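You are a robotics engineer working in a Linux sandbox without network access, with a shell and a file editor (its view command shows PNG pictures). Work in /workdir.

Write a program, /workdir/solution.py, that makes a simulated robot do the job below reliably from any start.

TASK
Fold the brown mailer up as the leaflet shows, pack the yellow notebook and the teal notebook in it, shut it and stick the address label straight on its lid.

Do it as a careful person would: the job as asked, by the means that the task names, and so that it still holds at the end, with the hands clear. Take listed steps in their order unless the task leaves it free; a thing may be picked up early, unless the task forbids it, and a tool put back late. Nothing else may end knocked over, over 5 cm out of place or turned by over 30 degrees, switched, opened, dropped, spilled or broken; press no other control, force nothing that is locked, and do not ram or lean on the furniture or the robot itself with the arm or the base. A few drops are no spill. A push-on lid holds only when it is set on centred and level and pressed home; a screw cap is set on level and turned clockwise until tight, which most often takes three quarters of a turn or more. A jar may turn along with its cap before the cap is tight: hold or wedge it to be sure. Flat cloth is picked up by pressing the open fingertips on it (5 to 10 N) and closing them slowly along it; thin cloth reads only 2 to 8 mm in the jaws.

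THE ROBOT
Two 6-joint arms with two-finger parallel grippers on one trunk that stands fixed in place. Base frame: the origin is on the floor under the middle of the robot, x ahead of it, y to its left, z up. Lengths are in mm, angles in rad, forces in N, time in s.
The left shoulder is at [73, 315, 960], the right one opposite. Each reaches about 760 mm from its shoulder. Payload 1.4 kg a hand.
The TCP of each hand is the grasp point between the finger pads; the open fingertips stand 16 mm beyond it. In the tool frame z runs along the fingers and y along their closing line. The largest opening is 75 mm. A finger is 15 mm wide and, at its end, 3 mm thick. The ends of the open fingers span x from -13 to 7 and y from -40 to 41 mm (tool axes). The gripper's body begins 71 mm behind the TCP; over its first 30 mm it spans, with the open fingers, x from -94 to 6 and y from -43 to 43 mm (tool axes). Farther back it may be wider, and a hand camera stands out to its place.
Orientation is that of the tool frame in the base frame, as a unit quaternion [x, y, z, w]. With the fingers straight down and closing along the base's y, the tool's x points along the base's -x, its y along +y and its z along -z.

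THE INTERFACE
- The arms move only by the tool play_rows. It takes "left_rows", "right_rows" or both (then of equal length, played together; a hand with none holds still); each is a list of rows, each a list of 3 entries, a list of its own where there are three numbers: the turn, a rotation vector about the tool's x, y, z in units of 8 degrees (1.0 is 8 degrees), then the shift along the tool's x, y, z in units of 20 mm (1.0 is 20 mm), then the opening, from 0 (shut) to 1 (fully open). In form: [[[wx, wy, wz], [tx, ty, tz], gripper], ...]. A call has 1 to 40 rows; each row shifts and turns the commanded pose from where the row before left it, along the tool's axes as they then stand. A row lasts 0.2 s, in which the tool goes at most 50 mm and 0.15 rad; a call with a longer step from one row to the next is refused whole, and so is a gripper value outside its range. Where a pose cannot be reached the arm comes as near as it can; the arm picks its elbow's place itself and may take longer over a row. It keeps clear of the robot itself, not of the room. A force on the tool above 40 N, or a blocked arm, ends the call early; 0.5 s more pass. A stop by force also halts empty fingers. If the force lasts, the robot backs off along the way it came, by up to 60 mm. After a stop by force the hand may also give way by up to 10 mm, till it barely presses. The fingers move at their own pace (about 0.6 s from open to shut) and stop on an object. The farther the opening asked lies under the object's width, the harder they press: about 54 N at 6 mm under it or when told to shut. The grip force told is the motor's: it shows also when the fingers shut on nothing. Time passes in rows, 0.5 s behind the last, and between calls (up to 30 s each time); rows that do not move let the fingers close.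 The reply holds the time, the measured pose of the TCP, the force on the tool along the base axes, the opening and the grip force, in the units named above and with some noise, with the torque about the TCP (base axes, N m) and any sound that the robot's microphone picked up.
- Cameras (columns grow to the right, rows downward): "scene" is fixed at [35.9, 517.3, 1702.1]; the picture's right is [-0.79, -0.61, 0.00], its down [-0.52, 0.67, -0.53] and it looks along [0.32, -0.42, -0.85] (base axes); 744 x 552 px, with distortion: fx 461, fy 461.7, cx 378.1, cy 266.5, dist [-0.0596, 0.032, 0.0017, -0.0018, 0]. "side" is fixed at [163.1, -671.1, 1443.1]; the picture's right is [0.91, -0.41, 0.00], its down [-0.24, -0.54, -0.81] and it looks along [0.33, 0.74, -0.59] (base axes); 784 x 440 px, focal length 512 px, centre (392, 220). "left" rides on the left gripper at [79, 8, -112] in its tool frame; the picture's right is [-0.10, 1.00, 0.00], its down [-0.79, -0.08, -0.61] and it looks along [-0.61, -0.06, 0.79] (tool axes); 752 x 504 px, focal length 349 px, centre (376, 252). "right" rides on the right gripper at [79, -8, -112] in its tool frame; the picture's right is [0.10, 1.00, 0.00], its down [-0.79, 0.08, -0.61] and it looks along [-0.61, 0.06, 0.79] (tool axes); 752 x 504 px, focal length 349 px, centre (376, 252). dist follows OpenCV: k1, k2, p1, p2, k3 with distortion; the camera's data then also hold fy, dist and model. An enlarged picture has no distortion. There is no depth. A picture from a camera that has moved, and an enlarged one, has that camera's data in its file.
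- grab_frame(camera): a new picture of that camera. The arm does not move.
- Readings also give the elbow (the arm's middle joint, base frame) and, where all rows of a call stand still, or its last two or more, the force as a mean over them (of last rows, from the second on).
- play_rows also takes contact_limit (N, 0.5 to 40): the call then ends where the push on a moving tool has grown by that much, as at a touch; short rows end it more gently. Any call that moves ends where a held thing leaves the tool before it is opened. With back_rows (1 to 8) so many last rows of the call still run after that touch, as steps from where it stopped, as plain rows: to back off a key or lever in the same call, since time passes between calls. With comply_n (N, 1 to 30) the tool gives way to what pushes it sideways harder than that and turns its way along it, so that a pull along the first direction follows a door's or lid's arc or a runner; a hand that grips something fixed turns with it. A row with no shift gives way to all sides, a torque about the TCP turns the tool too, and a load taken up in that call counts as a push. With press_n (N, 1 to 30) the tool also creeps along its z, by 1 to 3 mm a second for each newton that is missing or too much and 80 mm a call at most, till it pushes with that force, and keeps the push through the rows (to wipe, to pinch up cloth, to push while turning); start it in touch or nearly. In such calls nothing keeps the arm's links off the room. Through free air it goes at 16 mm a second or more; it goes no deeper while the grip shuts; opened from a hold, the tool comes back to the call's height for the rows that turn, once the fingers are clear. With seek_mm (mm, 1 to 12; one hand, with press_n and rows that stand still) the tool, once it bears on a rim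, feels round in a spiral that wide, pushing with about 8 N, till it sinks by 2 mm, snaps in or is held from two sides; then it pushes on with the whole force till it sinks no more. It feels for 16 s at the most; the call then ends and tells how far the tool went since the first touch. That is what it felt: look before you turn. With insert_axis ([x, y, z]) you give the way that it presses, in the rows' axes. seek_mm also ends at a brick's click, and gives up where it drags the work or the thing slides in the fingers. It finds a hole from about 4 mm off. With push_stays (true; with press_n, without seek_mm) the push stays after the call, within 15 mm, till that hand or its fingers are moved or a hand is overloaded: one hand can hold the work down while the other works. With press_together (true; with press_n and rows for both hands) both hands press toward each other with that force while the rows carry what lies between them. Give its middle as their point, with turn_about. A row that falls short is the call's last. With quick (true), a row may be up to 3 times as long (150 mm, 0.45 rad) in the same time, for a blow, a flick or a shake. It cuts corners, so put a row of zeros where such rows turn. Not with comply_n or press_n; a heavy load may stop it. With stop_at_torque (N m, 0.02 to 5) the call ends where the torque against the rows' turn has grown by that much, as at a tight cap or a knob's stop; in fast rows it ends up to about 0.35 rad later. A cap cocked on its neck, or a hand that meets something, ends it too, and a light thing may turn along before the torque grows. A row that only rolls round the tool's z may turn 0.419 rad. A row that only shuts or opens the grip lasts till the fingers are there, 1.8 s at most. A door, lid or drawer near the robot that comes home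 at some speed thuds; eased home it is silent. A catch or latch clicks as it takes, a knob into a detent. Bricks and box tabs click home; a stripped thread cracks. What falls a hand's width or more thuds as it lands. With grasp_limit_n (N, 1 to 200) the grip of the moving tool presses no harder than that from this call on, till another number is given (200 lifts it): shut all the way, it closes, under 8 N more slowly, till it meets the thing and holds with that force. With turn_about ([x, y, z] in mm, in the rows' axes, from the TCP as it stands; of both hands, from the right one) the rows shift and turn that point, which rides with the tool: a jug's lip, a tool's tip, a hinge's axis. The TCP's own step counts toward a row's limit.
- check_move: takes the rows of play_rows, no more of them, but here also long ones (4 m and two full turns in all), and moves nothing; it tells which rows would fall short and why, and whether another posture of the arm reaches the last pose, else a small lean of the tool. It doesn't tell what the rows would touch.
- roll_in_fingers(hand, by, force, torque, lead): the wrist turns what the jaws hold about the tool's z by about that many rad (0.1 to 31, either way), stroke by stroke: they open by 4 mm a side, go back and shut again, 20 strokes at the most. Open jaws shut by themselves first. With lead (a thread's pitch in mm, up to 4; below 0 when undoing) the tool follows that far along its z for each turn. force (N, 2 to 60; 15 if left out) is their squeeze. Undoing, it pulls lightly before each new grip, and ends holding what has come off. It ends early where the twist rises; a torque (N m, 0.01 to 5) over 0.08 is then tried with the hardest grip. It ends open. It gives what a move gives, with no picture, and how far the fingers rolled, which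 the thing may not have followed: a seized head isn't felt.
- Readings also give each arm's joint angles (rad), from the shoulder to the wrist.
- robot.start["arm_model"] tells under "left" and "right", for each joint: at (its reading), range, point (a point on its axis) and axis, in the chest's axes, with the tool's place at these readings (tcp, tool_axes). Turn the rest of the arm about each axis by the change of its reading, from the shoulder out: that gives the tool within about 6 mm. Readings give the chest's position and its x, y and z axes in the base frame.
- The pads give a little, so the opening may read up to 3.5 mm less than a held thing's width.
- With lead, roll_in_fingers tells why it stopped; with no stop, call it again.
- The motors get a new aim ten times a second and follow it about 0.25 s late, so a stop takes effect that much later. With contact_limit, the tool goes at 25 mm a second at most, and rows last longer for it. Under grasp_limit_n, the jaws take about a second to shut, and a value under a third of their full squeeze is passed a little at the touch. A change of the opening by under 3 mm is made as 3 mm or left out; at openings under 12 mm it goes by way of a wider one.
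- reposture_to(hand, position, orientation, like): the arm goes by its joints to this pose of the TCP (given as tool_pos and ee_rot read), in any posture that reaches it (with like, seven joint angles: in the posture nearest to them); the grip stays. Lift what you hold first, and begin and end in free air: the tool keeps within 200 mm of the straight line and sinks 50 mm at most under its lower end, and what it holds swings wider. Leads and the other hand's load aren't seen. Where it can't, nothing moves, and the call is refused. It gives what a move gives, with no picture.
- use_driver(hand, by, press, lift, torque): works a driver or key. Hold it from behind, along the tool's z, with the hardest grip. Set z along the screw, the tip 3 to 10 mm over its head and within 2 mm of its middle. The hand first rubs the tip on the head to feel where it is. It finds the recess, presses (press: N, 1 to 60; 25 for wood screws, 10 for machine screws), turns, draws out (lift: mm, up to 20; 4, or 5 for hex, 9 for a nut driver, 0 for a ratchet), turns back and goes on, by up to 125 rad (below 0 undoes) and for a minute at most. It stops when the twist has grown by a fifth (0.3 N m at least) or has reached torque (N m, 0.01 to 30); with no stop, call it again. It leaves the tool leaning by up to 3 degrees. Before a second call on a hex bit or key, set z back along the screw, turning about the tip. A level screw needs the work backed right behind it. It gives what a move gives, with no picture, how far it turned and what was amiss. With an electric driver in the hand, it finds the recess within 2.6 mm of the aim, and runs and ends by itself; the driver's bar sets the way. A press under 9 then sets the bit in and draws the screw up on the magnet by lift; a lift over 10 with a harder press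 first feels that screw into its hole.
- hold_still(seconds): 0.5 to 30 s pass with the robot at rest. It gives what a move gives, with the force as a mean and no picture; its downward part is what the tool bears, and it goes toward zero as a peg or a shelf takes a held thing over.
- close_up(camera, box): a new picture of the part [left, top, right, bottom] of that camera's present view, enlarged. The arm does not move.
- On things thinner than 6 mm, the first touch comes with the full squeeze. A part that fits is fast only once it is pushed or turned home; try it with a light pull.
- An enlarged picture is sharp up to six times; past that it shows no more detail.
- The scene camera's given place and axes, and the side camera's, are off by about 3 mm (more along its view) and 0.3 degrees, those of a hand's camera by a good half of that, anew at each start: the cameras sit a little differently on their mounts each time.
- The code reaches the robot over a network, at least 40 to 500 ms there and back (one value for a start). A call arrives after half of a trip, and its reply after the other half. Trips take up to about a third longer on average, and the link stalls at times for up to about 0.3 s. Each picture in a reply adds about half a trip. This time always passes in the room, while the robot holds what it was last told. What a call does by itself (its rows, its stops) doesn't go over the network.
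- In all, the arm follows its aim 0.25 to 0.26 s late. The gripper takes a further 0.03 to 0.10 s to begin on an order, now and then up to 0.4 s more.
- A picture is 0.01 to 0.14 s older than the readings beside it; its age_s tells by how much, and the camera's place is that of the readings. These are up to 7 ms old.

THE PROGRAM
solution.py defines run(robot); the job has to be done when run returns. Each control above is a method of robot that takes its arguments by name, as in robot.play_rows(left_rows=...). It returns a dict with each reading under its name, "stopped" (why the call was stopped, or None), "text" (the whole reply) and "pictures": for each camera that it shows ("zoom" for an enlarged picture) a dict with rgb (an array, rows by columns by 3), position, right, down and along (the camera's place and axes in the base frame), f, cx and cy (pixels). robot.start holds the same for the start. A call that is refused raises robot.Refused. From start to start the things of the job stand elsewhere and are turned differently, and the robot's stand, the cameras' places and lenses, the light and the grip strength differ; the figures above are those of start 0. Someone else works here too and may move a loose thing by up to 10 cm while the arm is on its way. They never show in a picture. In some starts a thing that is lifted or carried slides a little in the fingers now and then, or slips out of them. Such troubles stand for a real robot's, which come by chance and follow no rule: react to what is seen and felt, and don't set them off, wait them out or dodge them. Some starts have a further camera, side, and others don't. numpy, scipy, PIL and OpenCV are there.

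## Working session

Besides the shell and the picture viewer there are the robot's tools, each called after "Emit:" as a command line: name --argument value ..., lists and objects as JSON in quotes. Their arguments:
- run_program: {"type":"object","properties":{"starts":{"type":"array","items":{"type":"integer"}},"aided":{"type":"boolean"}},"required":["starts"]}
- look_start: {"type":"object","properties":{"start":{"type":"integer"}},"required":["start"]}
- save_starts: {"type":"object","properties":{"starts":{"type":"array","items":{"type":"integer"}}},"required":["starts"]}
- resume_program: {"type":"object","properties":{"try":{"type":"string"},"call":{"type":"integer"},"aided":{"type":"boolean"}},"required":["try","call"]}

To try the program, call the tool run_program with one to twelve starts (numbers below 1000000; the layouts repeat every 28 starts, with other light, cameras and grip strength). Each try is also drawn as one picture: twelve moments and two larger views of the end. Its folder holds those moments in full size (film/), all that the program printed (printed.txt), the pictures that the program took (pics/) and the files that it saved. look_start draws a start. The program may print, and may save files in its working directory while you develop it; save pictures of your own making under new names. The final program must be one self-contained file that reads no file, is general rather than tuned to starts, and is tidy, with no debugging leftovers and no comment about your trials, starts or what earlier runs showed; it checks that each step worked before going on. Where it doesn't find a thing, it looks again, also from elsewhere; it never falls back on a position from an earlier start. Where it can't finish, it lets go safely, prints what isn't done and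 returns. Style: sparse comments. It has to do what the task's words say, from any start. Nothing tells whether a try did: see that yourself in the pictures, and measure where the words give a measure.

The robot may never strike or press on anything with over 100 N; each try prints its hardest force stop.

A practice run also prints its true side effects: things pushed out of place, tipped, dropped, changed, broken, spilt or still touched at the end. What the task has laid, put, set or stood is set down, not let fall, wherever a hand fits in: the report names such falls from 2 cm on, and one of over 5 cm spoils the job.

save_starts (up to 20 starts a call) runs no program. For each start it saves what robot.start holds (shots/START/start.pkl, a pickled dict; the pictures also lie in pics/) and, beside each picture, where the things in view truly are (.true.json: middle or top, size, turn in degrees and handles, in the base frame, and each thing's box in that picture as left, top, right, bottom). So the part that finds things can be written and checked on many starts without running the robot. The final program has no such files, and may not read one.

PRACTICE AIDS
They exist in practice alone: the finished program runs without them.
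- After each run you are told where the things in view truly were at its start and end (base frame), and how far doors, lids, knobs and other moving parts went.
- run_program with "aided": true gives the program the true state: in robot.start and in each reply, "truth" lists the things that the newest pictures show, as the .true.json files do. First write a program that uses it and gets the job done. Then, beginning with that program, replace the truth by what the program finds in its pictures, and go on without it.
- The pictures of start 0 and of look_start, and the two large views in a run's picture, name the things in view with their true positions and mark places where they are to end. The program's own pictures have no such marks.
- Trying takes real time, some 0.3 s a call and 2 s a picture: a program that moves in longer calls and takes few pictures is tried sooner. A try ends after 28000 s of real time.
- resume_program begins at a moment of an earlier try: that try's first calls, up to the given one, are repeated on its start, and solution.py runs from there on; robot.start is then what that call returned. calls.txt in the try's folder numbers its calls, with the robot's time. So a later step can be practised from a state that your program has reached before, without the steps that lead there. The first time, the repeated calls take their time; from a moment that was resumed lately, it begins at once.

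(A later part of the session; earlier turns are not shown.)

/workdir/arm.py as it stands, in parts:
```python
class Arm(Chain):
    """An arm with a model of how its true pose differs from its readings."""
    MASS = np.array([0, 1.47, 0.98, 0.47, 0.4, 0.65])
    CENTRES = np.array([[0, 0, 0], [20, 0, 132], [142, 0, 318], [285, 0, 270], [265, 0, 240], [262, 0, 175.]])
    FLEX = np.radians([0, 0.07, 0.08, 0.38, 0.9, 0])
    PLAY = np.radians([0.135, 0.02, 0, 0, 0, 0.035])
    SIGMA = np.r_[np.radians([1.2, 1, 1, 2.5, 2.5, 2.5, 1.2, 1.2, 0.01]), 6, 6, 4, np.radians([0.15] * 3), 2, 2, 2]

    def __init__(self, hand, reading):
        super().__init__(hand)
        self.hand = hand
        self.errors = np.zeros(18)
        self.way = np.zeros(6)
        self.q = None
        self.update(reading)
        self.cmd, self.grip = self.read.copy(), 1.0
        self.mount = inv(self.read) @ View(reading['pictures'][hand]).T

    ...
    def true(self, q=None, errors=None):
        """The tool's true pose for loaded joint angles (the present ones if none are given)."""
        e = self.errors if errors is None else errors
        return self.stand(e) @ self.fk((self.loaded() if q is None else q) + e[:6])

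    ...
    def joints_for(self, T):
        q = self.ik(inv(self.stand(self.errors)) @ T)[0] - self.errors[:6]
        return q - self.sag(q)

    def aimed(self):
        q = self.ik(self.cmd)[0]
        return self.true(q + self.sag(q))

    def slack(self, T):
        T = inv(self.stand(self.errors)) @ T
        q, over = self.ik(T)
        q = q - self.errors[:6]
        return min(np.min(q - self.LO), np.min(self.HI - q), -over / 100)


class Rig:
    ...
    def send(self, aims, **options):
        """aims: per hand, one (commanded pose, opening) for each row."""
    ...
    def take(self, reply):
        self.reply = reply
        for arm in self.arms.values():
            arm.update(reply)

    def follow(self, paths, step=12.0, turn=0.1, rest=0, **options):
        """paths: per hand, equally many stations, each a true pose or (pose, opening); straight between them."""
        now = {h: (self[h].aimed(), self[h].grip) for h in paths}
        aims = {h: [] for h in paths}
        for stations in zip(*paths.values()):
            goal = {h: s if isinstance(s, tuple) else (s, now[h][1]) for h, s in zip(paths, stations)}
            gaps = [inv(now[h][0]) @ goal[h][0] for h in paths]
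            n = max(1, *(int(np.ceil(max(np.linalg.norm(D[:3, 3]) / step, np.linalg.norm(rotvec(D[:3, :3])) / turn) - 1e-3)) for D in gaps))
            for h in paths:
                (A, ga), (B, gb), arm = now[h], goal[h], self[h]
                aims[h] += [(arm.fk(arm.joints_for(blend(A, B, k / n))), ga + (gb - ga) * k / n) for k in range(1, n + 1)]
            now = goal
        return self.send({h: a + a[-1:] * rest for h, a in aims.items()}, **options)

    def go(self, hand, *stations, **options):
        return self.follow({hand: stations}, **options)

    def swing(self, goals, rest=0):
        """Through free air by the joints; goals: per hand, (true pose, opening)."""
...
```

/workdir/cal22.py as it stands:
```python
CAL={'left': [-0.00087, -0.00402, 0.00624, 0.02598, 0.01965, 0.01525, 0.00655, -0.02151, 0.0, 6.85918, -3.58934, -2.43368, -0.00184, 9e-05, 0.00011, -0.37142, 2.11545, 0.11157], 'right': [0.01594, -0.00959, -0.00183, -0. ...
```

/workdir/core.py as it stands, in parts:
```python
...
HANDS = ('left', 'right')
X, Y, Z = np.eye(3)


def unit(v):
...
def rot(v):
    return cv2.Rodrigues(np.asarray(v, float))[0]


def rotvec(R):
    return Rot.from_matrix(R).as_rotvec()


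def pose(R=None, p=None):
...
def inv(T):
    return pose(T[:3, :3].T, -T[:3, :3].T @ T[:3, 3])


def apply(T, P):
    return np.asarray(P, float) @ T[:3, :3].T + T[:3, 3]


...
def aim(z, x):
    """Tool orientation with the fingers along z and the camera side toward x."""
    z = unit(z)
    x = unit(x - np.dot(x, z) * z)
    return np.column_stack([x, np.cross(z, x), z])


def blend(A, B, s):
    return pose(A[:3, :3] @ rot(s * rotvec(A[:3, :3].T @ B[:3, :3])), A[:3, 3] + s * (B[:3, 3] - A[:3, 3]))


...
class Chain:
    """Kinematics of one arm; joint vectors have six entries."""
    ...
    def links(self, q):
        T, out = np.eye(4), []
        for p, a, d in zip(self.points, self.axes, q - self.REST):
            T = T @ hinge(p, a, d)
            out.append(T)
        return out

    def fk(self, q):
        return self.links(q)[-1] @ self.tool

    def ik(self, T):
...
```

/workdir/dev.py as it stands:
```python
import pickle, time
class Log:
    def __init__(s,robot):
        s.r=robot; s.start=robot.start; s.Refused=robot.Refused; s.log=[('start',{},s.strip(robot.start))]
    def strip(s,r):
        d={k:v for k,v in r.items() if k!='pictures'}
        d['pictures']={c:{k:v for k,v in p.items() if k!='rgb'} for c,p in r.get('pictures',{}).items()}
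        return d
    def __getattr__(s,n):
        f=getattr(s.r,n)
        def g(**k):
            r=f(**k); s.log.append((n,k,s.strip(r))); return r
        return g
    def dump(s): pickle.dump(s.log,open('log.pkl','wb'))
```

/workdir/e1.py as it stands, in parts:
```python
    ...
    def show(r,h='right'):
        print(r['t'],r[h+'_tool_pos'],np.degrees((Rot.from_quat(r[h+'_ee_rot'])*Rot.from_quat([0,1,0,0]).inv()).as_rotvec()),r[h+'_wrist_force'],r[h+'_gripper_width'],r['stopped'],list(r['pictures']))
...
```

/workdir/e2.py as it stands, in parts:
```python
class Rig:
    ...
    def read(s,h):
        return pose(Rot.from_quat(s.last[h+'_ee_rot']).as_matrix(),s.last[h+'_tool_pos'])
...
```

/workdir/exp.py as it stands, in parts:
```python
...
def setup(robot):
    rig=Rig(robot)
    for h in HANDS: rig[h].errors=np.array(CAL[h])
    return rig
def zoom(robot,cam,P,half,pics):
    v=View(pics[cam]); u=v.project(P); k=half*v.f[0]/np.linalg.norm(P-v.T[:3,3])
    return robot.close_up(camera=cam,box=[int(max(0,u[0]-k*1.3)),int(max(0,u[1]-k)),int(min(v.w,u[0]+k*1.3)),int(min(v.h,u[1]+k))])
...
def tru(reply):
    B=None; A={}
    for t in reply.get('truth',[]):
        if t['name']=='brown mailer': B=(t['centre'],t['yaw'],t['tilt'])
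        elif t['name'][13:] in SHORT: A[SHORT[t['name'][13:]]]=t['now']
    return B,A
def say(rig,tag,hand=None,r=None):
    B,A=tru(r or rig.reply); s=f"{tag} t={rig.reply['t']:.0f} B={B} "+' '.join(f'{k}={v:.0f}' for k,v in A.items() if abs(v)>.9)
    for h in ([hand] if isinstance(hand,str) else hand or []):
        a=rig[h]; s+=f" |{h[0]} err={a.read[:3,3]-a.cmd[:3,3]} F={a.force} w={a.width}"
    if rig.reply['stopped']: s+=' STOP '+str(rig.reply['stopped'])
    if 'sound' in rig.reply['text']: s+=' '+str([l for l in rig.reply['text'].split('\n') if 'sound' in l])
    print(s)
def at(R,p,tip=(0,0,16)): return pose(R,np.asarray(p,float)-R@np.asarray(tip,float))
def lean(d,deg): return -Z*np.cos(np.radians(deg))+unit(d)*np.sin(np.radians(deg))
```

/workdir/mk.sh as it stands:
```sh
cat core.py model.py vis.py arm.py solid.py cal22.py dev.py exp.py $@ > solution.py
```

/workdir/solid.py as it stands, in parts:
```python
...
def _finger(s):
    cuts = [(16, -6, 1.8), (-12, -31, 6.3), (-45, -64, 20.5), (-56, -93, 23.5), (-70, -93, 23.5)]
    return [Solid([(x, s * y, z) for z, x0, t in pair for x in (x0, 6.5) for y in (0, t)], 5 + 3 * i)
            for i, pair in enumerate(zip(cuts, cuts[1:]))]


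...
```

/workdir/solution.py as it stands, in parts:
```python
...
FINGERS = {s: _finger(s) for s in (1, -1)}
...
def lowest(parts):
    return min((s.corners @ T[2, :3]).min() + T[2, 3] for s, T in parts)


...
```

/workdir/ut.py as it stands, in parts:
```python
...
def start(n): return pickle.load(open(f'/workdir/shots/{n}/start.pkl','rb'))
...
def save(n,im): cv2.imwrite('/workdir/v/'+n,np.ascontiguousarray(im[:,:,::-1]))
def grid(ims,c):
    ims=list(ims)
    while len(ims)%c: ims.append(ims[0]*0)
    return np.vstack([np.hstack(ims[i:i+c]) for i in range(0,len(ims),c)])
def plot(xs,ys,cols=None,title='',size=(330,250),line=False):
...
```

```bash
cd /workdir; head -22 runs/007_start22/printed.txt | cut -c1-150; cat > show.py <<'E'
import sys,glob,cv2,numpy as np
from ut import grid
run=sorted(glob.glob('/workdir/runs/%s*'%(sys.argv[1] if sys.argv[1]!='l' else '')))[-1]
fs=[f for f in sorted(glob.glob(run+'/pics/*.png')) if '/000_' not in f]
if len(sys.argv)>2: fs=eval('fs['+sys.argv[2]+']') if ':' in sys.argv[2] else [fs[int(i)] for i in sys.argv[2].split(',')]
c=int(sys.argv[3]) if len(sys.argv)>3 else 3
W=int(sys.argv[4]) if len(sys.argv)>4 else 560
ims=[]
for f in fs:
    im=cv2.imread(f); im=(255*(im/255)**.75).astype(np.uint8); k=min(W/im.shape[1],W*.74/im.shape[0]); im=cv2.resize(im,None,fx=k,fy=k,interpolation=cv2.INTER_AREA)
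    o=np.zeros((int(W*.74)+1,W+1,3),np.uint8); o[:im.shape[0],:im.shape[1]]=im; cv2.putText(o,f.split('/')[-1][:-4],(5,18),0,.6,(0,0,255),2); ims.append(o)
cv2.imwrite('/workdir/v/a.jpg',grid(ims,c)); print(run,len(fs))
E
python3 show.py l 0:2 2
```

```text
[[ 1.   0.   0. ]
 [ 0.  -0.8  0.6]
 [ 0.  -0.6 -0.8]] (0, np.float64(37.5), 16)
0.8855148938259444 0.9239017013642812 [40, 26, 2, -9]
hold 10 t=8 B=([450.0, 13.0, 761.0], -83.0, 0)  |l err=[1.  0.9 4.2] F=[-0.2  0.   0.2] w=0.0
[-66.5  31.8  14.3]
hold 4 t=9 B=([450.0, 13.0, 761.0], -83.0, 0)  |l err=[0.8 1.  3.4] F=[ 0.5  0.3 -0.8] w=0.0
[-66.8  31.5   7.5]
hold 2 t=11 B=([450.0, 13.0, 761.0], -83.0, 0)  |l err=[1.  0.4 3.6] F=[0.6 0.2 0.9] w=0.0
[-66.1  31.7   5.7]
hold 0 t=13 B=([450.0, 13.0, 761.0], -83.0, 0)  |l err=[1.5 0.3 4.4] F=[0.9 0.2 1.7] w=0.0
[-65.8  32.1   4.5]
hold -2 t=14 B=([450.0, 13.0, 761.0], -83.0, 0)  |l err=[1.5 0.3 6.2] F=[ 1.2 -0.8  1.6] w=0.0
[-65.8  32.1   4.3]
hold -4 t=16 B=([450.0, 13.0, 761.0], -83.0, 0)  |l err=[1.6 0.3 8. ] F=[1.6 0.8 3.1] w=0.0
[-65.8  32.1   4.1]
hold -6 t=18 B=([450.0, 13.0, 761.0], -83.0, 0)  |l err=[1.5 0.3 9.7] F=[0.6 0.1 4.5] w=0.0
[-65.8  32.1   3.8]
down 8 t=20 B=([450.0, 13.0, 761.0], -83.0, 0)  |r err=[0.4 1.3 2.2] F=[-0.2  0.4  0.5] w=75.1
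[  53.8 -119.3   10.3]
down 2 t=21 B=([450.0, 13.0, 761.0], -83.0, 0)  |r err=[0.7 1.7 2.2] F=[0.4 0.8 0.9] w=75.1
[  53.7 -118.7    4.3]
/workdir/runs/007_start22 2
```

View /workdir/v/a.jpg

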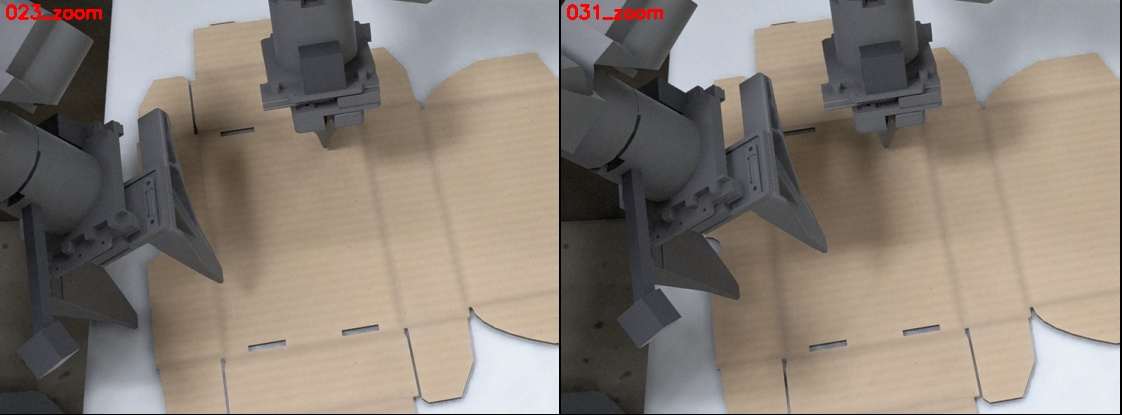

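```bash
cd /workdir; cat > t9.py <<'E'
for f in ('core','model','vis','arm','cal22'): exec(open(f+'.py').read())
from ut import pickle,plot,grid,save
np.set_printoptions(precision=2)
rows=[]
for run in ('005_start22','007_start22'):
    L=pickle.load(open(f'runs/{run}/log.pkl','rb')); s=L[0][2]
    rd=lambda r,h:pose(Rot.from_quat(r[h+'_ee_rot']).as_matrix(),r[h+'_tool_pos'])
    cmd={h:rd(s,h) for h in HANDS}
    for n,k,r in L[1:]:
        if n!='play_rows': continue
        for h in HANDS:
            if h+'_rows' not in k: continue
            c=Chain(h); qs=[c.ik(cmd[h])[0]]
            for w,t,g in k[h+'_rows']: cmd[h]=cmd[h]@pose(rot(np.radians(8)*np.array(w)),20*np.array(t)); qs.append(c.ik(cmd[h])[0])
            if h+'_mean force' not in r: continue
            T=rd(r,h); q=c.ik(T)[0]; Ls=c.links(q)
            A=np.array([l[:3,:3]@a for l,a in zip(Ls,c.axes)]); P=np.array([apply(l,p) for l,p in zip(Ls,c.points)])
            tau=np.cross(A,(T[:3,3]-P)/1000)@r[h+'_mean force']+A@r[h+'_torque']
            rows.append((qs[-1]-q,tau,np.sign(qs[-1]-qs[0]),run[2]=='7',q))
dq=np.array([r[0] for r in rows]);tau=np.array([r[1] for r in rows]);sg=np.array([r[2] for r in rows]);c=np.array([r[3] for r in rows])
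save('a.png',grid([plot(np.degrees(dq[:,j]),tau[:,j],c,f'tau{j+1} vs dq') for j in range(6)]+[plot(np.degrees(dq[~c,j]),tau[~c,j],sg[~c,j],f'free') for j in range(6)],6))
for j in range(6): print(j,np.polyfit(dq[:,j],-tau[:,j],1),np.degrees(np.polyfit(sg[~c,j],dq[~c,j],1)),np.degrees(np.std(dq[~c,j]-np.polyval(np.polyfit(sg[~c,j],dq[~c,j],1),sg[~c,j]))))
E
python3 t9.py
```

```text
0 [60.72  0.02] [0.18 0.02] 0.09137820741500721
1 [32.11  0.05] [ 0.35 -0.11] 0.1927504820683004
2 [98.44 -0.24] [0.18 0.1 ] 0.33113799299807933
3 [ 5.6  -0.08] [ 0.15 -0.08] 0.29198831480733495
4 [-8.35 -0.02] [0.22 0.01] 0.17597699769937136
5 [9.97 0.02] [0.24 0.04] 0.1766467128660573
```

View /workdir/v/a.png

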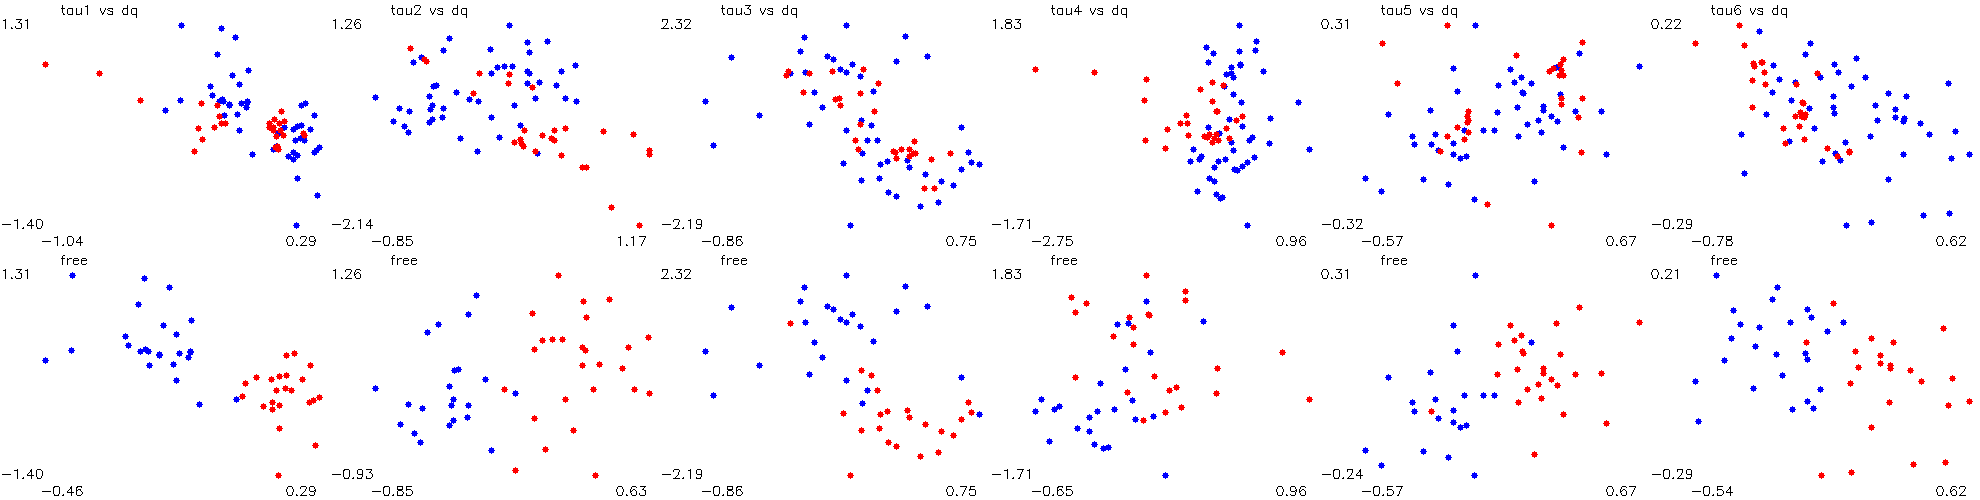

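```bash
cd /workdir; cat > e5.py <<'E'
def body(robot):
    rig=setup(robot); pics=robot.start['pictures']
    B=pose(rot(Z*np.radians(-83)),[450,13,761.5])
    def shot():
        return zoom(robot,'scene',apply(B,[0,-10,30]),150,pics)
    RL=aim(lean(X,25),-X); out=[]
    RR=aim(lean(Y,35),X); tip=(0,37.5,16)
    arc=lambda a,r,x=55,dz=0: B@at(RR,[x,-62.5-r*np.cos(np.radians(a)),dz+r*np.sin(np.radians(a))],tip)
    L0=B@at(RL,[-65,35,40]); R0=B@at(RR,[55,-116,30],tip)
    rig.swing({'left':(pose(None,60*Z)@L0,0),'right':(pose(None,60*Z)@R0,1)})
    rig.follow({'left':[L0],'right':[R0]})
    for d in ([0,0,6],[0,0,0],[0,0,-10],[0,0,-20],[0,0,-30],[10,0,-30],[-10,0,-30],[0,10,-30],[0,-10,-30],[0,0,-30],[0,0,-22]):
        rig.go('left',B@at(RL,np.array([-65,35,0])+d),rest=4); say(rig,f'hold {d}','left'); a=rig['left']; print((inv(B)@a.true()@[0,0,16,1])[:3])
        out.append((a.cmd,a.read,rig.reply['left_mean force'],rig.reply['left_torque']))
    pickle.dump(out,open('K.pkl','wb'))
    for y,z in ((-116,6),(-116,-1),(-110,0),(-106,0),(-102,0)):
        rig.go('right',B@at(RR,[55,y,z],tip),step=4,rest=2); say(rig,f'in {y} {z}','right'); print((inv(B)@rig['right'].true()@[*tip,1])[:3])
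    shot()
    for a in (10,20,40,60):
        rig.go('right',arc(a,39),step=3,rest=2); say(rig,f'arc {a}','right')
    say(rig,'pic',None,shot())
    for top in (60,90,115,140):
        rig.go('right',*[arc(a,39) for a in np.arange(60,top+1,5)],step=8,rest=3); say(rig,f'arc {top}','right')
        if top>100: shot()
        rig.go('right',*[arc(a,39) for a in np.arange(top,19,-10)],step=8,rest=3); say(rig,f'back','right')
    rig.take(robot.hold_still(seconds=10)); say(rig,'pic',None,shot())
E
sed -i "s/s=f\"{tag} t={rig.reply\['t'\]:.0f} B={B} \"/s=f\"{tag} t={rig.reply['t']:.0f} B={B and [int(v) for v in [*B[0],*B[1:]]]} \"/" exp.py
sh mk.sh e5.py
```

```text
(no output)
```

Emit:
run_program --starts '[22]' --aided true

```text
start 22: the program ran to its end; ended at 87 s after 36 calls; force stops 0; side effects: sampler is still touched; picture: runs/008_start22/film.png
truly, at the start (base frame, mm): brown mailer middle [450.0, 13.0, 761.0], turned -83.0 degrees; yellow notebook middle [465.0, 356.0, 815.0], turned -180.0 degrees; brown mailer inside top [454.0, 14.0, 763.0], turned -83.0 degrees; teal notebook middle [451.0, 302.0, 815.0], turned -180.0 degrees; address label middle [583.0, -292.0, 835.0], turned -88.0 degrees; brown mailer left front ear middle [351.0, 125.0, 761.0], turned to -0.0 degrees (shut 90.0, open 0.0); brown mailer left inner wall middle [429.0, 189.0, 761.0], turned to 0.0 degrees (shut 90.0, open 0.0); brown mailer left wall top middle [432.0, 162.0, 761.0], turned to 0.0 degrees (shut 90.0, open 0.0); brown mailer left outer wall middle [435.0, 135.0, 761.0], turned to 0.0 degrees (shut 90.0, open 0.0); brown mailer front wall middle [364.0, 3.0, 761.0], turned to 0.0 degrees (shut 90.0, open 0.0); brown mailer right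 front ear middle [379.0, -118.0, 761.0], turned to -0.0 degrees (shut 90.0, open 0.0); sample holder middle [458.0, 329.0, 776.0], turned -105.0 degrees; brown mailer left back ear middle [520.0, 145.0, 761.0], turned to 0.0 degrees (shut 90.0, open 0.0); brown mailer right outer wall middle [464.0, -108.0, 761.0], turned to 0.0 degrees (shut 90.0, open 0.0); brown mailer right wall top middle [467.0, -136.0, 761.0], turned to 0.0 degrees (shut 90.0, open 0.0); brown mailer right inner wall middle [470.0, -162.0, 761.0], turned to 0.0 degrees (shut 90.0, open 0.0)
truly, at the end (base frame, mm): brown mailer middle [453.0, 11.0, 761.0], turned -83.0 degrees; yellow notebook middle [465.0, 356.0, 815.0], turned -180.0 degrees; brown mailer inside top [457.0, 12.0, 763.0], turned -83.0 degrees; teal notebook middle [451.0, 302.0, 815.0], turned -180.0 degrees; address label middle [583.0, -292.0, 835.0], turned -88.0 degrees; brown mailer left outer wall middle [437.0, 133.0, 762.0], turned to 0.0 degrees (shut 90.0, open 0.0); brown mailer front wall middle [367.0, 0.0, 762.0], turned to 0.0 degrees (shut 90.0, open 0.0); brown mailer left back ear middle [522.0, 143.0, 762.0], turned to 0.0 degrees (shut 90.0, open 0.0); brown mailer right front ear middle [383.0, -121.0, 762.0], turned to -0.0 degrees (shut 90.0, open 0.0); brown mailer left wall top middle [434.0, 160.0, 762.0], turned to -0.0 degrees (shut 90.0, open 0.0); brown mailer back wall middle [539.0, 22.0, 761.0], turned to 0.0 degrees (shut 90.0, open 0.0); brown mailer left inner wall middle [430.0, 186.0, 762.0], turned to -0.0 degrees (shut 90.0, open 0.0); brown mailer right outer wall middle [468.0, -110.0, 762.0], turned to 0.0 degrees (shut 90.0, open 0.0); brown mailer left front ear middle [353.0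, 122.0, 762.0], turned to -0.0 degrees (shut 90.0, open 0.0); brown mailer right wall top middle [472.0, -138.0, 762.0], turned to -0.0 degrees (shut 90.0, open 0.0); brown mailer left lid wing middle [612.0, 136.0, 762.0], turned to 0.0 degrees (shut 90.0, open 0.0)
truly, parts that move: brown mailer left front ear turns from 90 (shut) to 0 (open) degrees: -0 at the start, -0 to -0 on the way, -0 at the end; brown mailer left inner wall turns from 90 (shut) to 0 (open) degrees: 0 at the start, 0 to 0 on the way, -0 at the end; brown mailer left wall top turns from 90 (shut) to 0 (open) degrees: 0 at the start, 0 to 0 on the way, -0 at the end; brown mailer left outer wall turns from 90 (shut) to 0 (open) degrees: 0 at the start, 0 to 0 on the way, 0 at the end; brown mailer front wall turns from 90 (shut) to 0 (open) degrees: 0 at the start, 0 to 0 on the way, 0 at the end; brown mailer right front ear turns from 90 (shut) to 0 (open) degrees: -0 at the start, -0 to -0 on the way, -0 at the end; brown mailer left back ear turns from 90 (shut) to 0 (open) degrees: 0 at the start, 0 to 0 on the way, 0 at the end; brown mailer right outer wall turns from 90 (shut) to 0 (open) degrees: 0 at the start, 0 to 0 on the way, 0 at the end
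  36.8   2.8]
hold [0, 0, -30] t=15 B=[450, 13, 761, -83, 0]  |l err=[ 1.1  0.5 32.1] F=[-3.6  2.3 12.5] w=0.0
[-65.9  36.5   2.1]
hold [10, 0, -30] t=17 B=[451, 12, 761, -83, 0]  |l err=[ 1.   8.7 31.9] F=[-5.7  6.  13.7] w=0.0
[-64.   37.3   2. ]
hold [-10, 0, -30] t=19 B=[451, 12, 761, -83, 0]  |l err=[ 4.1 -7.1 32.5] F=[-1.3  0.8 12.2] w=0.0
[-65.7  37.3   1.9]
hold [0, 10, -30] t=21 B=[451, 12, 761, -83, 0]  |l err=[-6.7 -0.6 31.9] F=[-7.1  4.  13.7] w=0.0
[-64.9  37.9   2. ]
hold [0, -10, -30] t=23 B=[451, 12, 761, -83, 0]  |l err=[11.4  0.9 32.3] F=[ 0.7  2.2 12.9] w=0.0
[-64.6  37.    1.9]
hold [0, 0, -30] t=25 B=[451, 12, 761, -83, 0]  |l err=[ 2.2 -0.1 32.1] F=[-6.3  4.2 13.3] w=0.0
[-64.5  37.4   2. ]
hold [0, 0, -22] t=27 B=[451, 12, 761, -83, 0]  |l err=[ 2.2 -0.2 24.8] F=[-4.7  3.   9.3] w=0.0
[-64.5  37.5   2.7]
in -116 6 t=30 B=[451, 12, 761, -83, 0]  |r err=[0.1 1.3 3. ] F=[ 0.5 -1.   1.1] w=75.1
[  54.1 -115.3    9.1]
in -116 -1 t=31 B=[451, 12, 761, -83, 0]  |r err=[0.3 1.1 2.4] F=[0.4 0.  1.4] w=74.7
[  54.3 -115.3    1.5]
in -110 0 t=33 B=[451, 12, 761, -83, 0]  |r err=[-1.7 -0.   1.4] F=[-1.4 -1.4  1.1] w=75.1
[  54.  -112.3    1.5]
in -106 0 t=35 B=[451, 12, 761, -83, 0]  |r err=[-1.6 -1.1  1.5] F=[-1.4 -1.1  0.9] w=75.1
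[  55.1 -108.3    1.6]
in -102 0 t=36 B=[452, 12, 761, -83, 0]  |r err=[-4.1 -1.   1. ] F=[-2.2 -2.8  1.4] w=75.1
[  54.8 -107.     1.2]
arc 10 t=39 B=[452, 11, 761, -83, 0]  |r err=[-4.2 -2.  -4.7] F=[-1.9 -0.5 -1. ] w=75.1
arc 20 t=41 B=[452, 11, 761, -83, 0]  |r err=[-2.  -0.4 -3.5] F=[-0.4  0.4 -0.7] w=75.1
arc 40 t=43 B=[452, 11, 761, -83, 0]  |r err=[-1.5 -1.1 -3.1] F=[-0.7 -0.3 -0.6] w=75.1
arc 60 t=45 B=[452, 11, 761, -83, 0]  |r err=[-1.7 -0.6 -2.4] F=[-0.4  0.1 -1.1] w=75.1
pic t=45 B=[452, 11, 761, -83, 0] 
arc 60 t=47 B=[452, 11, 761, -83, 0]  |r err=[-1.6 -0.6 -2.3] F=[-1.2 -1.2 -1.6] w=75.1
back t=50 B=[452, 11, 761, -83, 0]  |r err=[2.  0.9 3.8] F=[1.3 0.4 1.3] w=75.1
arc 90 t=53 B=[452, 11, 761, -83, 0]  |r err=[-2.   0.1  0.6] F=[-1.8 -1.2  0.3] w=75.1
back t=56 B=[452, 11, 761, -83, 0]  |r err=[1.5 1.1 2. ] F=[ 1.5 -1.3  0.7] w=75.1
arc 115 t=61 B=[452, 11, 761, -83, 0]  |r err=[-1.5 -0.2  1.8] F=[-1.8 -0.9  0. ] w=75.1
back t=65 B=[453, 11, 761, -83, 0]  |r err=[1.  1.5 2.7] F=[0.9 0.8 0.4] w=75.1
arc 140 t=70 B=[453, 11, 761, -83, 0]  |r err=[-2.8 -0.   1.4] F=[-3.5 -2.8  1. ] w=74.7
back t=75 B=[453, 11, 761, -83, 0]  |r err=[1.2 1.7 3. ] F=[0.4 0.  0.9] w=75.1
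pic t=86 B=[453, 11, 761, -83, 0]
```

```bash
cd /workdir; cat > t10.py <<'E'
for f in ('core','model','vis','arm','cal22'): exec(open(f+'.py').read())
import pickle
np.set_printoptions(precision=2)
c=Chain('left')
for cmd,T,F,M in pickle.load(open('runs/008_start22/K.pkl','rb')):
    q=c.ik(T)[0]; Ls=c.links(q)
    A=np.array([l[:3,:3]@a for l,a in zip(Ls,c.axes)]); P=np.array([apply(l,p) for l,p in zip(Ls,c.points)])
    tau=np.cross(A,(T[:3,3]-P)/1000)@F+A@M; dq=q-c.ik(cmd)[0]
    print(np.array(F),np.array(M),np.degrees(dq),tau,(tau/dq).round())
E
python3 t10.py
```

```text
[ 0.66 -0.05  1.13] [-0.02  0.05  0.02] [-0.13 -0.52  0.05  0.07  0.07  0.28] [-0.14 -0.58 -0.49 -0.16 -0.02  0.01] [  62.   64. -558. -134.  -19.    3.]
[0.25 0.36 1.5 ] [0.01 0.05 0.02] [-0.13 -0.58 -0.03  0.32  0.1   0.25] [-0.22 -0.64 -0.37 -0.03  0.02  0.03] [101.  63. 780.  -6.  12.   6.]
[-1.95  1.39  5.99] [0.12 0.04 0.03] [-0.14 -1.68 -0.35  1.59  0.1   0.44] [-0.19 -2.19 -0.64  0.39 -0.02  0.11] [ 76.  75. 106.  14. -14.  14.]
[-2.9   2.34 10.11] [ 0.19  0.14 -0.02] [-0.16 -2.82 -0.65  3.01  0.09  0.51] [-0.33 -3.7  -1.14  0.63 -0.07  0.14] [117.  75. 101.  12. -45.  16.]
[-2.81  3.09 14.15] [0.25 0.17 0.05] [-0.09 -3.99 -0.93  4.39  0.16  0.83] [-0.73 -5.43 -2.06  0.56 -0.02  0.2 ] [459.  78. 127.   7.  -5.  14.]
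[-6.73  6.3  13.93] [ 0.12  0.2  -0.03] [-0.98 -4.24 -0.44  4.79  0.21  0.73] [-1.12 -4.51 -0.27  1.73  0.03  0.31] [66. 61. 35. 21.  8. 24.]
[-0.7   0.57 12.61] [0.15 0.22 0.04] [ 0.02 -3.73 -1.06  2.86 -1.51  1.27] [-0.13 -5.26 -2.75 -0.13 -0.35  0.15] [-465.   81.  149.   -3.   13.    7.]
[-8.11  4.12 13.95] [ 0.16  0.11 -0.02] [-0.22 -4.18 -0.29  5.07 -1.59  0.97] [ 0.06 -4.51 -0.19  1.81 -0.39  0.37] [-15.  62.  37.  20.  14.  22.]
[ 1.21  2.91 13.02] [ 0.14  0.22 -0.01] [-0.93 -3.7  -1.17  2.5  -0.66  0.37] [-1.47 -5.59 -3.2  -0.4   0.14 -0.01] [ 90.  87. 157.  -9. -12.  -1.]
[-7.94  4.07 12.51] [0.19 0.09 0.07] [-0.32 -4.29 -0.11  3.04 -0.49  1.06] [-0.04 -3.9   0.1   1.7  -0.25  0.4 ] [  6.  52. -51.  32.  29.  21.]
[-5.9   3.12  8.78] [0.1  0.11 0.03] [-0.31 -3.34  0.06  1.92 -0.48  1.08] [-0.04 -2.64  0.24  1.32 -0.21  0.3 ] [  8.  45. 232.  39.  25.  16.]
```

```bash
cd /workdir
python3 - <<'E'
s=open('arm.py').read()
s=s.replace("""    SIGMA = np.r_""","""    STIFF = np.array([80, 80, 80, 10, 10, 10.])
    DRAG = np.radians([0.17, 0.35, 0.25, 0.15, 0.2, 0.22])
    SIGMA = np.r_""")
s=s.replace("""        self.cmd, self.grip = self.read.copy(), 1.0
""","""        self.cmd, self.grip, self.push, self.lead = self.read.copy(), 1.0, np.zeros(3), np.zeros(6)
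        self.goal = None
""")
a=s.index("    def aimed(self):"); b=s.index("    def slack(")
s=s[:a]+'''    def command(self, q, push, lead):
        """The pose to command so that the joints come to q while the fingertips push with a force."""
        q = q + self.DRAG * lead
        if push.any():
            links = self.links(q)
            tip = apply(links[-1] @ self.tool, TIP)
            torque = [np.cross(T[:3, :3] @ a, tip - apply(T, p)) @ push / 1000 for T, a, p in zip(links, self.axes, self.points)]
            q = q + (1 / self.STIFF + self.FLEX) * torque
        return self.fk(q)

'''+s[b:]
a=s.index("    def follow("); 
s=s[:a]+'''    def drive(self, plans, rest=0, **options):
        """plans: per hand, one (joint angles, opening, push) for each row."""
        aims = {}
        for h, plan in plans.items():
            arm, aims[h] = self[h], []
            before = arm.q
            for q, opening, push in plan:
                arm.lead = np.clip(arm.lead + (q - before) / 0.003, -1, 1)
                aims[h].append((arm.command(q, push, arm.lead), opening))
                before, arm.push = q, push
            aims[h] += aims[h][-1:] * rest
        done = self.send(aims, **options)
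        if not done:
            for h in plans:
                self[h].goal, self[h].push = None, np.zeros(3)
        return done

    def follow(self, paths, step=12.0, turn=0.1, rest=0, **options):
        """paths: per hand, equally many stations (true pose[, opening[, push]]); the way between them is straight."""
        now = {h: (self[h].true() if self[h].goal is None else self[h].goal, self[h].grip, self[h].push) for h in paths}
        plans = {h: [] for h in paths}
        for stations in zip(*paths.values()):
            goal = {}
            for h, s in zip(paths, stations):
                s = (s if isinstance(s, tuple) else (s,)) + (None, None)
                goal[h] = tuple(old if new is None else np.asarray(new, float) for old, new in zip(now[h], s))
            n = 1
            for h in paths:
                D = inv(now[h][0]) @ goal[h][0]
                n = max(n, np.linalg.norm(D[:3, 3]) / step, np.linalg.norm(rotvec(D[:3, :3])) / turn,
                        np.linalg.norm(goal[h][2] - now[h][2]) / 4)
            n = int(np.ceil(n - 1e-3))
            for h in paths:
                (A, ga, fa), (B, gb, fb) = now[h], goal[h]
                plans[h] += [(self[h].joints_for(blend(A, B, s)), ga + (gb - ga) * s, fa + (fb - fa) * s) for s in np.arange(1, n + 1) / n]
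            now = goal
        for h in paths:
            self[h].goal = now[h][0]
        return self.drive(plans, rest, **options)

    def go(self, hand, *stations, **options):
        return self.follow({hand: stations}, **options)

    def swing(self, goals, rest=0):
        """Through free air by the joints; goals: per hand, (true pose, opening)."""
        ends = {h: (self[h].q, self[h].joints_for(T)) for h, (T, _) in goals.items()}
        n = 1
        for h, (a, b) in ends.items():
            self[h].goal = goals[h][0]
            way = [self[h].fk(a + (b - a) * s) for s in np.linspace(0, 1, 9)]
            for A, B in zip(way, way[1:]):
                D = inv(A) @ B
                n = max(n, int(np.ceil(8 * max(np.linalg.norm(D[:3, 3]) / 34, np.linalg.norm(rotvec(D[:3, :3])) / 0.125))))
        return self.drive({h: [(a + (b - a) * k / n, goals[h][1], np.zeros(3)) for k in range(1, n + 1)] for h, (a, b) in ends.items()}, rest)

    def jaws(self, hand, opening, **options):
        return self.send({hand: [(self[hand].cmd, opening)]}, **options)
'''
open('arm.py','w').write(s)
s=open('core.py').read().replace("X, Y, Z = np.eye(3)\n","X, Y, Z = np.eye(3)\nTIP = np.array([0, 0, 16.])\n"); open('core.py','w').write(s)
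s=open('exp.py').read().replace("err={a.read[:3,3]-a.cmd[:3,3]} F={a.force} w={a.width}\"","err={(a.true()-a.goal)[:3,3] if a.goal is not None else None} w={a.width:.0f}\""); 
s+='''def truB(rig):
    c,yaw,_=tru(rig.reply)[0]; return pose(rot(Z*np.radians(yaw)),[c[0],c[1],761.5])
def rest_on(R,p,g,tip=(0,0,16),z=-1.5):
    T=at(R,p,tip); low=lowest([(f,T@pose(None,[0,s*37.5*g,0])) for s in (1,-1) for f in FINGERS[s]])
    return pose(None,Z*(z-low))@T
'''
open('exp.py','w').write(s)
E
cat > e6.py <<'E'
def body(robot):
    rig=setup(robot); pics=robot.start['pictures']
    B=truB(rig)
    def shot():
        return zoom(robot,'scene',apply(B,[0,-10,30]),150,pics)
    RL=aim(lean(X,25),-X)
    L0=B@rest_on(RL,[-65,35,0],0,z=1.5); up=lambda d:pose(None,d*Z)
    rig.swing({'left':(up(80)@L0,0)})
    rig.go('left',up(10)@L0,rest=1); say(rig,'above','left')
    rig.go('left',L0,(L0,0,[0,0,-14]),step=4,rest=1); say(rig,'hold','left')
    for name,RR,g,tip in (('pad8',aim(lean(Y,8),X),1,(0,37.5,16)),('flat',aim(lean(Y,-5),Y if 0 else -Y),0,(-6,0,16)),('spat',aim(lean(Y,66),X),1,(0,39,16))):
        B=truB(rig)
        R0=rest_on(RR,[55,-115,0],g,tip); dz=apply(R0,tip)[2]
        print(name,rig['right'].slack(B@R0),dz)
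        rig.swing({'right':(up(70)@B@R0,g)}); 
        rig.go('right',up(8)@B@R0,rest=1); say(rig,'above','right')
        rig.go('right',(B@R0,g,[0,0,-1]),step=3,rest=1); say(rig,'down','right')
        E=rest_on(RR,[55,-110,0],g,tip)
        rig.go('right',(B@E,g,B[:3,:3]@[0,5,-1]),step=2,rest=2); say(rig,'in','right')
        def arc(a):
            d=np.array([0,-np.cos(np.radians(a)),np.sin(np.radians(a))])
            return (B@at(RR,[55,-62.5,dz]+47.5*d,tip),g,B[:3,:3]@(-5*d))
        for a in (5,10,20,40):
            rig.go('right',arc(a),step=2,rest=1); say(rig,f'arc {a}','right')
        shot()
        rig.go('right',(B@at(RR,[55,-125,40],tip),g,[0,0,0]),B@at(RR,[55,-125,90],tip)); say(rig,'off')
        if tru(rig.reply)[1].get('front',0)>5: break
E
sh mk.sh e6.py
```

```text
(no output)
```

Emit:
run_program --starts '[22]' --aided true

```text
start 22: the program ran to its end; ended at 72 s after 33 calls; force stops 0; side effects: sampler is still touched; picture: runs/009_start22/film.png
truly, at the start (base frame, mm): brown mailer middle [450.0, 13.0, 761.0], turned -83.0 degrees; yellow notebook middle [465.0, 356.0, 815.0], turned -180.0 degrees; brown mailer inside top [454.0, 14.0, 763.0], turned -83.0 degrees; teal notebook middle [451.0, 302.0, 815.0], turned -180.0 degrees; address label middle [583.0, -292.0, 835.0], turned -88.0 degrees; brown mailer left front ear middle [351.0, 125.0, 761.0], turned to -0.0 degrees (shut 90.0, open 0.0); brown mailer left inner wall middle [429.0, 189.0, 761.0], turned to 0.0 degrees (shut 90.0, open 0.0); brown mailer left wall top middle [432.0, 162.0, 761.0], turned to 0.0 degrees (shut 90.0, open 0.0); brown mailer left outer wall middle [435.0, 135.0, 761.0], turned to 0.0 degrees (shut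 90.0, open 0.0); brown mailer front wall middle [364.0, 3.0, 761.0], turned to 0.0 degrees (shut 90.0, open 0.0); brown mailer right front ear middle [379.0, -118.0, 761.0], turned to -0.0 degrees (shut 90.0, open 0.0); sample holder middle [458.0, 329.0, 776.0], turned -105.0 degrees; brown mailer left back ear middle [520.0, 145.0, 761.0], turned to 0.0 degrees (shut 90.0, open 0.0); brown mailer right outer wall middle [464.0, -108.0, 761.0], turned to 0.0 degrees (shut 90.0, open 0.0); brown mailer right wall top middle [467.0, -136.0, 761.0], turned to 0.0 degrees (shut 90.0, open 0.0); brown mailer right inner wall middle [470.0, -162.0, 761.0], turned to 0.0 degrees (shut 90.0, open 0.0)
truly, at the end (base frame, mm): brown mailer middle [468.0, 11.0, 761.0], turned -73.0 degrees; yellow notebook middle [465.0, 356.0, 815.0], turned -180.0 degrees; brown mailer inside top [472.0, 12.0, 763.0], turned -73.0 degrees; teal notebook middle [451.0, 302.0, 815.0], turned -180.0 degrees; address label middle [583.0, -292.0, 835.0], turned -88.0 degrees; brown mailer left outer wall middle [433.0, 129.0, 762.0], turned to 0.0 degrees (shut 90.0, open 0.0); brown mailer left back ear middle [515.0, 153.0, 762.0], turned to 0.0 degrees (shut 90.0, open 0.0); brown mailer left wall top middle [425.0, 155.0, 762.0], turned to -0.0 degrees (shut 90.0, open 0.0); brown mailer back wall middle [551.0, 36.0, 761.0], turned to 0.0 degrees (shut 90.0, open 0.0); brown mailer left inner wall middle [417.0, 181.0, 762.0], turned to -0.0 degrees (shut 90.0, open 0.0); brown mailer left front ear middle [351.0, 104.0, 762.0], turned to 0.0 degrees (shut 90.0, open 0.0); brown mailer front wall middle [385.0, -13.0, 762.0], turned to -0.0 degrees (shut 90.0, open 0.0); brown mailer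 left lid wing middle [605.0, 161.0, 762.0], turned to 0.0 degrees (shut 90.0, open 0.0); brown mailer right front ear middle [421.0, -130.0, 762.0], turned to 0.0 degrees (shut 90.0, open 0.0); brown mailer lid middle [632.0, 60.0, 761.0], turned to -0.0 degrees (shut 90.0, open 0.0); brown mailer right outer wall middle [503.0, -106.0, 762.0], turned to 0.0 degrees (shut 90.0, open 0.0)
truly, parts that move: brown mailer left front ear turns from 90 (shut) to 0 (open) degrees: -0 at the start, -0 to -0 on the way, 0 at the end; brown mailer left inner wall turns from 90 (shut) to 0 (open) degrees: 0 at the start, 0 to 0 on the way, -0 at the end; brown mailer left wall top turns from 90 (shut) to 0 (open) degrees: 0 at the start, 0 to 0 on the way, -0 at the end; brown mailer left outer wall turns from 90 (shut) to 0 (open) degrees: 0 at the start, 0 to 0 on the way, 0 at the end; brown mailer front wall turns from 90 (shut) to 0 (open) degrees: 0 at the start, 0 to 2.5 on the way, -0 at the end; brown mailer right front ear turns from 90 (shut) to 0 (open) degrees: -0 at the start, -0 to -0 on the way, 0 at the end; brown mailer left back ear turns from 90 (shut) to 0 (open) degrees: 0 at the start, 0 to 0 on the way, 0 at the end; brown mailer right outer wall turns from 90 (shut) to 0 (open) degrees: 0 at the start, 0 to 0 on the way, 0 at the end
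above t=6 B=[450, 13, 761, -83, 0]  |l err=[-0.7  1.2 -0.3] w=0
hold t=8 B=[450, 13, 761, -83, 0]  |l err=[-1.6  3.  -3.6] w=0
pad8 0.845390057458943 -1.2494884182718806
above t=14 B=[450, 13, 761, -83, 0]  |r err=[-1.1 -0.5 -0.1] w=75
down t=16 B=[450, 13, 761, -83, 0]  |r err=[-1.4 -0.7  0.9] w=75
in t=18 B=[453, 13, 761, -81, 0]  |r err=[ 6.8 -0.4  2.7] w=75
arc 5 t=19 B=[454, 12, 761, -81, 0] front=2 |r err=[ 7.8 -1.   0.3] w=75
arc 10 t=21 B=[454, 12, 762, -81, 0] front=2 |r err=[ 7.4 -1.3 -3.2] w=75
arc 20 t=23 B=[455, 12, 761, -80, 0] front=1 |r err=[22.7 11.   2.2] w=75
arc 40 t=26 B=[455, 12, 761, -80, 0] front=1 |r err=[12.4  4.4 -7.3] w=75
off t=29 B=[455, 12, 761, -80, 0] front=1
flat 0.5898609246309365 -1.5
above t=35 B=[455, 12, 761, -80, 0] front=1 |r err=[-1.5 -0.3  0. ] w=0
down t=36 B=[455, 12, 761, -80, 0] front=1 |r err=[-0.1  0.5  0.8] w=0
in t=38 B=[456, 12, 761, -80, 0]  |r err=[2.2 0.1 0.5] w=0
arc 5 t=40 B=[465, 11, 761, -75, 0]  |r err=[14.3  1.9 -1.4] w=0
arc 10 t=42 B=[467, 11, 761, -74, 0]  |r err=[35.  14.7  1.8] w=0
arc 20 t=44 B=[467, 11, 761, -74, 0]  |r err=[34.  13.4 -2.4] w=0
arc 40 t=47 B=[467, 11, 761, -74, 0]  |r err=[28.6  8.7 -8.7] w=0
off t=50 B=[467, 11, 761, -74, 0] 
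spat 0.3770092513017822 -1.2259363627072162
above t=57 B=[467, 11, 761, -74, 0]  |r err=[-0.9 -2.1  0.1] w=75
down t=58 B=[467, 11, 761, -74, 0]  |r err=[-0.7 -2.   2. ] w=75
in t=60 B=[468, 11, 761, -73, 0]  |r err=[2.2 3.4 3.6] w=75
arc 5 t=62 B=[468, 11, 761, -73, 0]  |r err=[ 7.1  7.8 15. ] w=75
arc 10 t=64 B=[468, 11, 761, -73, 0]  |r err=[ 5.9  7.2 11.1] w=75
arc 20 t=66 B=[468, 11, 761, -73, 0]  |r err=[3.9 6.7 5.6] w=75
arc 40 t=69 B=[468, 11, 761, -73, 0]  |r err=[ 0.1  2.  -6.1] w=75
off t=72 B=[468, 11, 761, -73, 0]
```

```bash
cd /workdir; sed -i 's/cuts = \[(16, -6, 1.8), (-12, -31, 6.3)/cuts = [(16, -6, 3.0), (-12, -31, 6.5)/' solid.py
cat >> exp.py <<'E'
up=lambda d:pose(None,d*Z)
def felt(a):
    """force the tip exerts, from joint deflection"""
    links=a.links(a.q); tip=apply(links[-1]@a.tool,TIP)
    J=np.array([np.cross(T[:3,:3]@ax,tip-apply(T,p))/1000 for T,ax,p in zip(links,a.axes,a.points)])
    tau=a.STIFF*(a.ik(a.cmd)[0]-a.q-a.DRAG*a.way); w=1/(a.STIFF*a.DRAG)
    return np.linalg.lstsq(J*w[:,None],tau*w,rcond=None)[0]
E
cat > e7.py <<'E'
def body(robot):
    rig=setup(robot); pics=robot.start['pictures']
    B=truB(rig)
    def shot():
        return zoom(robot,'scene',apply(B,[0,-10,30]),170,pics)
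    RL=aim(lean(X,0),-Y)
    L0=B@rest_on(RL,[-40,20,0],1,z=1.5)
    rig.swing({'left':(up(80)@L0,1),'right':(pose(aim(-Z,-X),[250,-350,950]),1)})
    rig.go('left',up(6)@L0,(L0,1,[0,0,-6]),step=8,rest=1); say(rig,'hold','left')
    G=pose(rot(-Z*np.pi/2),[352,13,761.5]); L1=G@inv(B)@L0
    rig.go('left',L1,step=6,rest=2); say(rig,'drag','left'); print(felt(rig['left']))
    rig.go('left',(up(40)@L1,0,[0,0,0]),rest=1); B=truB(rig); say(rig,'up')
    RL=aim(lean(X,25),-X)
    L0=B@rest_on(RL,[-55,35,0],0,z=1.5)
    rig.go('left',up(40)@L0,up(6)@L0,(L0,0,[0,0,-18]),step=8,rest=1); say(rig,'hold','left')
    RR=aim(lean(Y,45),X); tip=(0,37.5,16); print(rig['right'].slack(B@at(RR,[55,-130,-15],tip)))
    rig.swing({'right':(B@at(RR,[55,-135,60],tip),1)})
    def arc(a,r=36): return B@at(RR,[55,-62.5-r*np.cos(np.radians(a)),r*np.sin(np.radians(a))],tip)
    rig.go('right',B@at(RR,[55,-135,-16],tip),arc(-22,38),rest=1); say(rig,'under','right'); shot()
    for a in (-10,0,10,20,30,45,60,30,0,60,90,60,30,90,110,130,150,110,90,60,30):
        cur=globals().get('cur',-22); globals()['cur']=a
        rig.go('right',*[arc(b) for b in np.linspace(cur,a,5)[1:]],step=5,rest=1); say(rig,f'arc {a}','right'); print('     F',B[:3,:3].T@felt(rig['right']))
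        if a in (90,150): shot()
    rig.take(robot.hold_still(seconds=10)); say(rig,'pic',None,shot())
E
sh mk.sh e7.py
```

```text
(no output)
```

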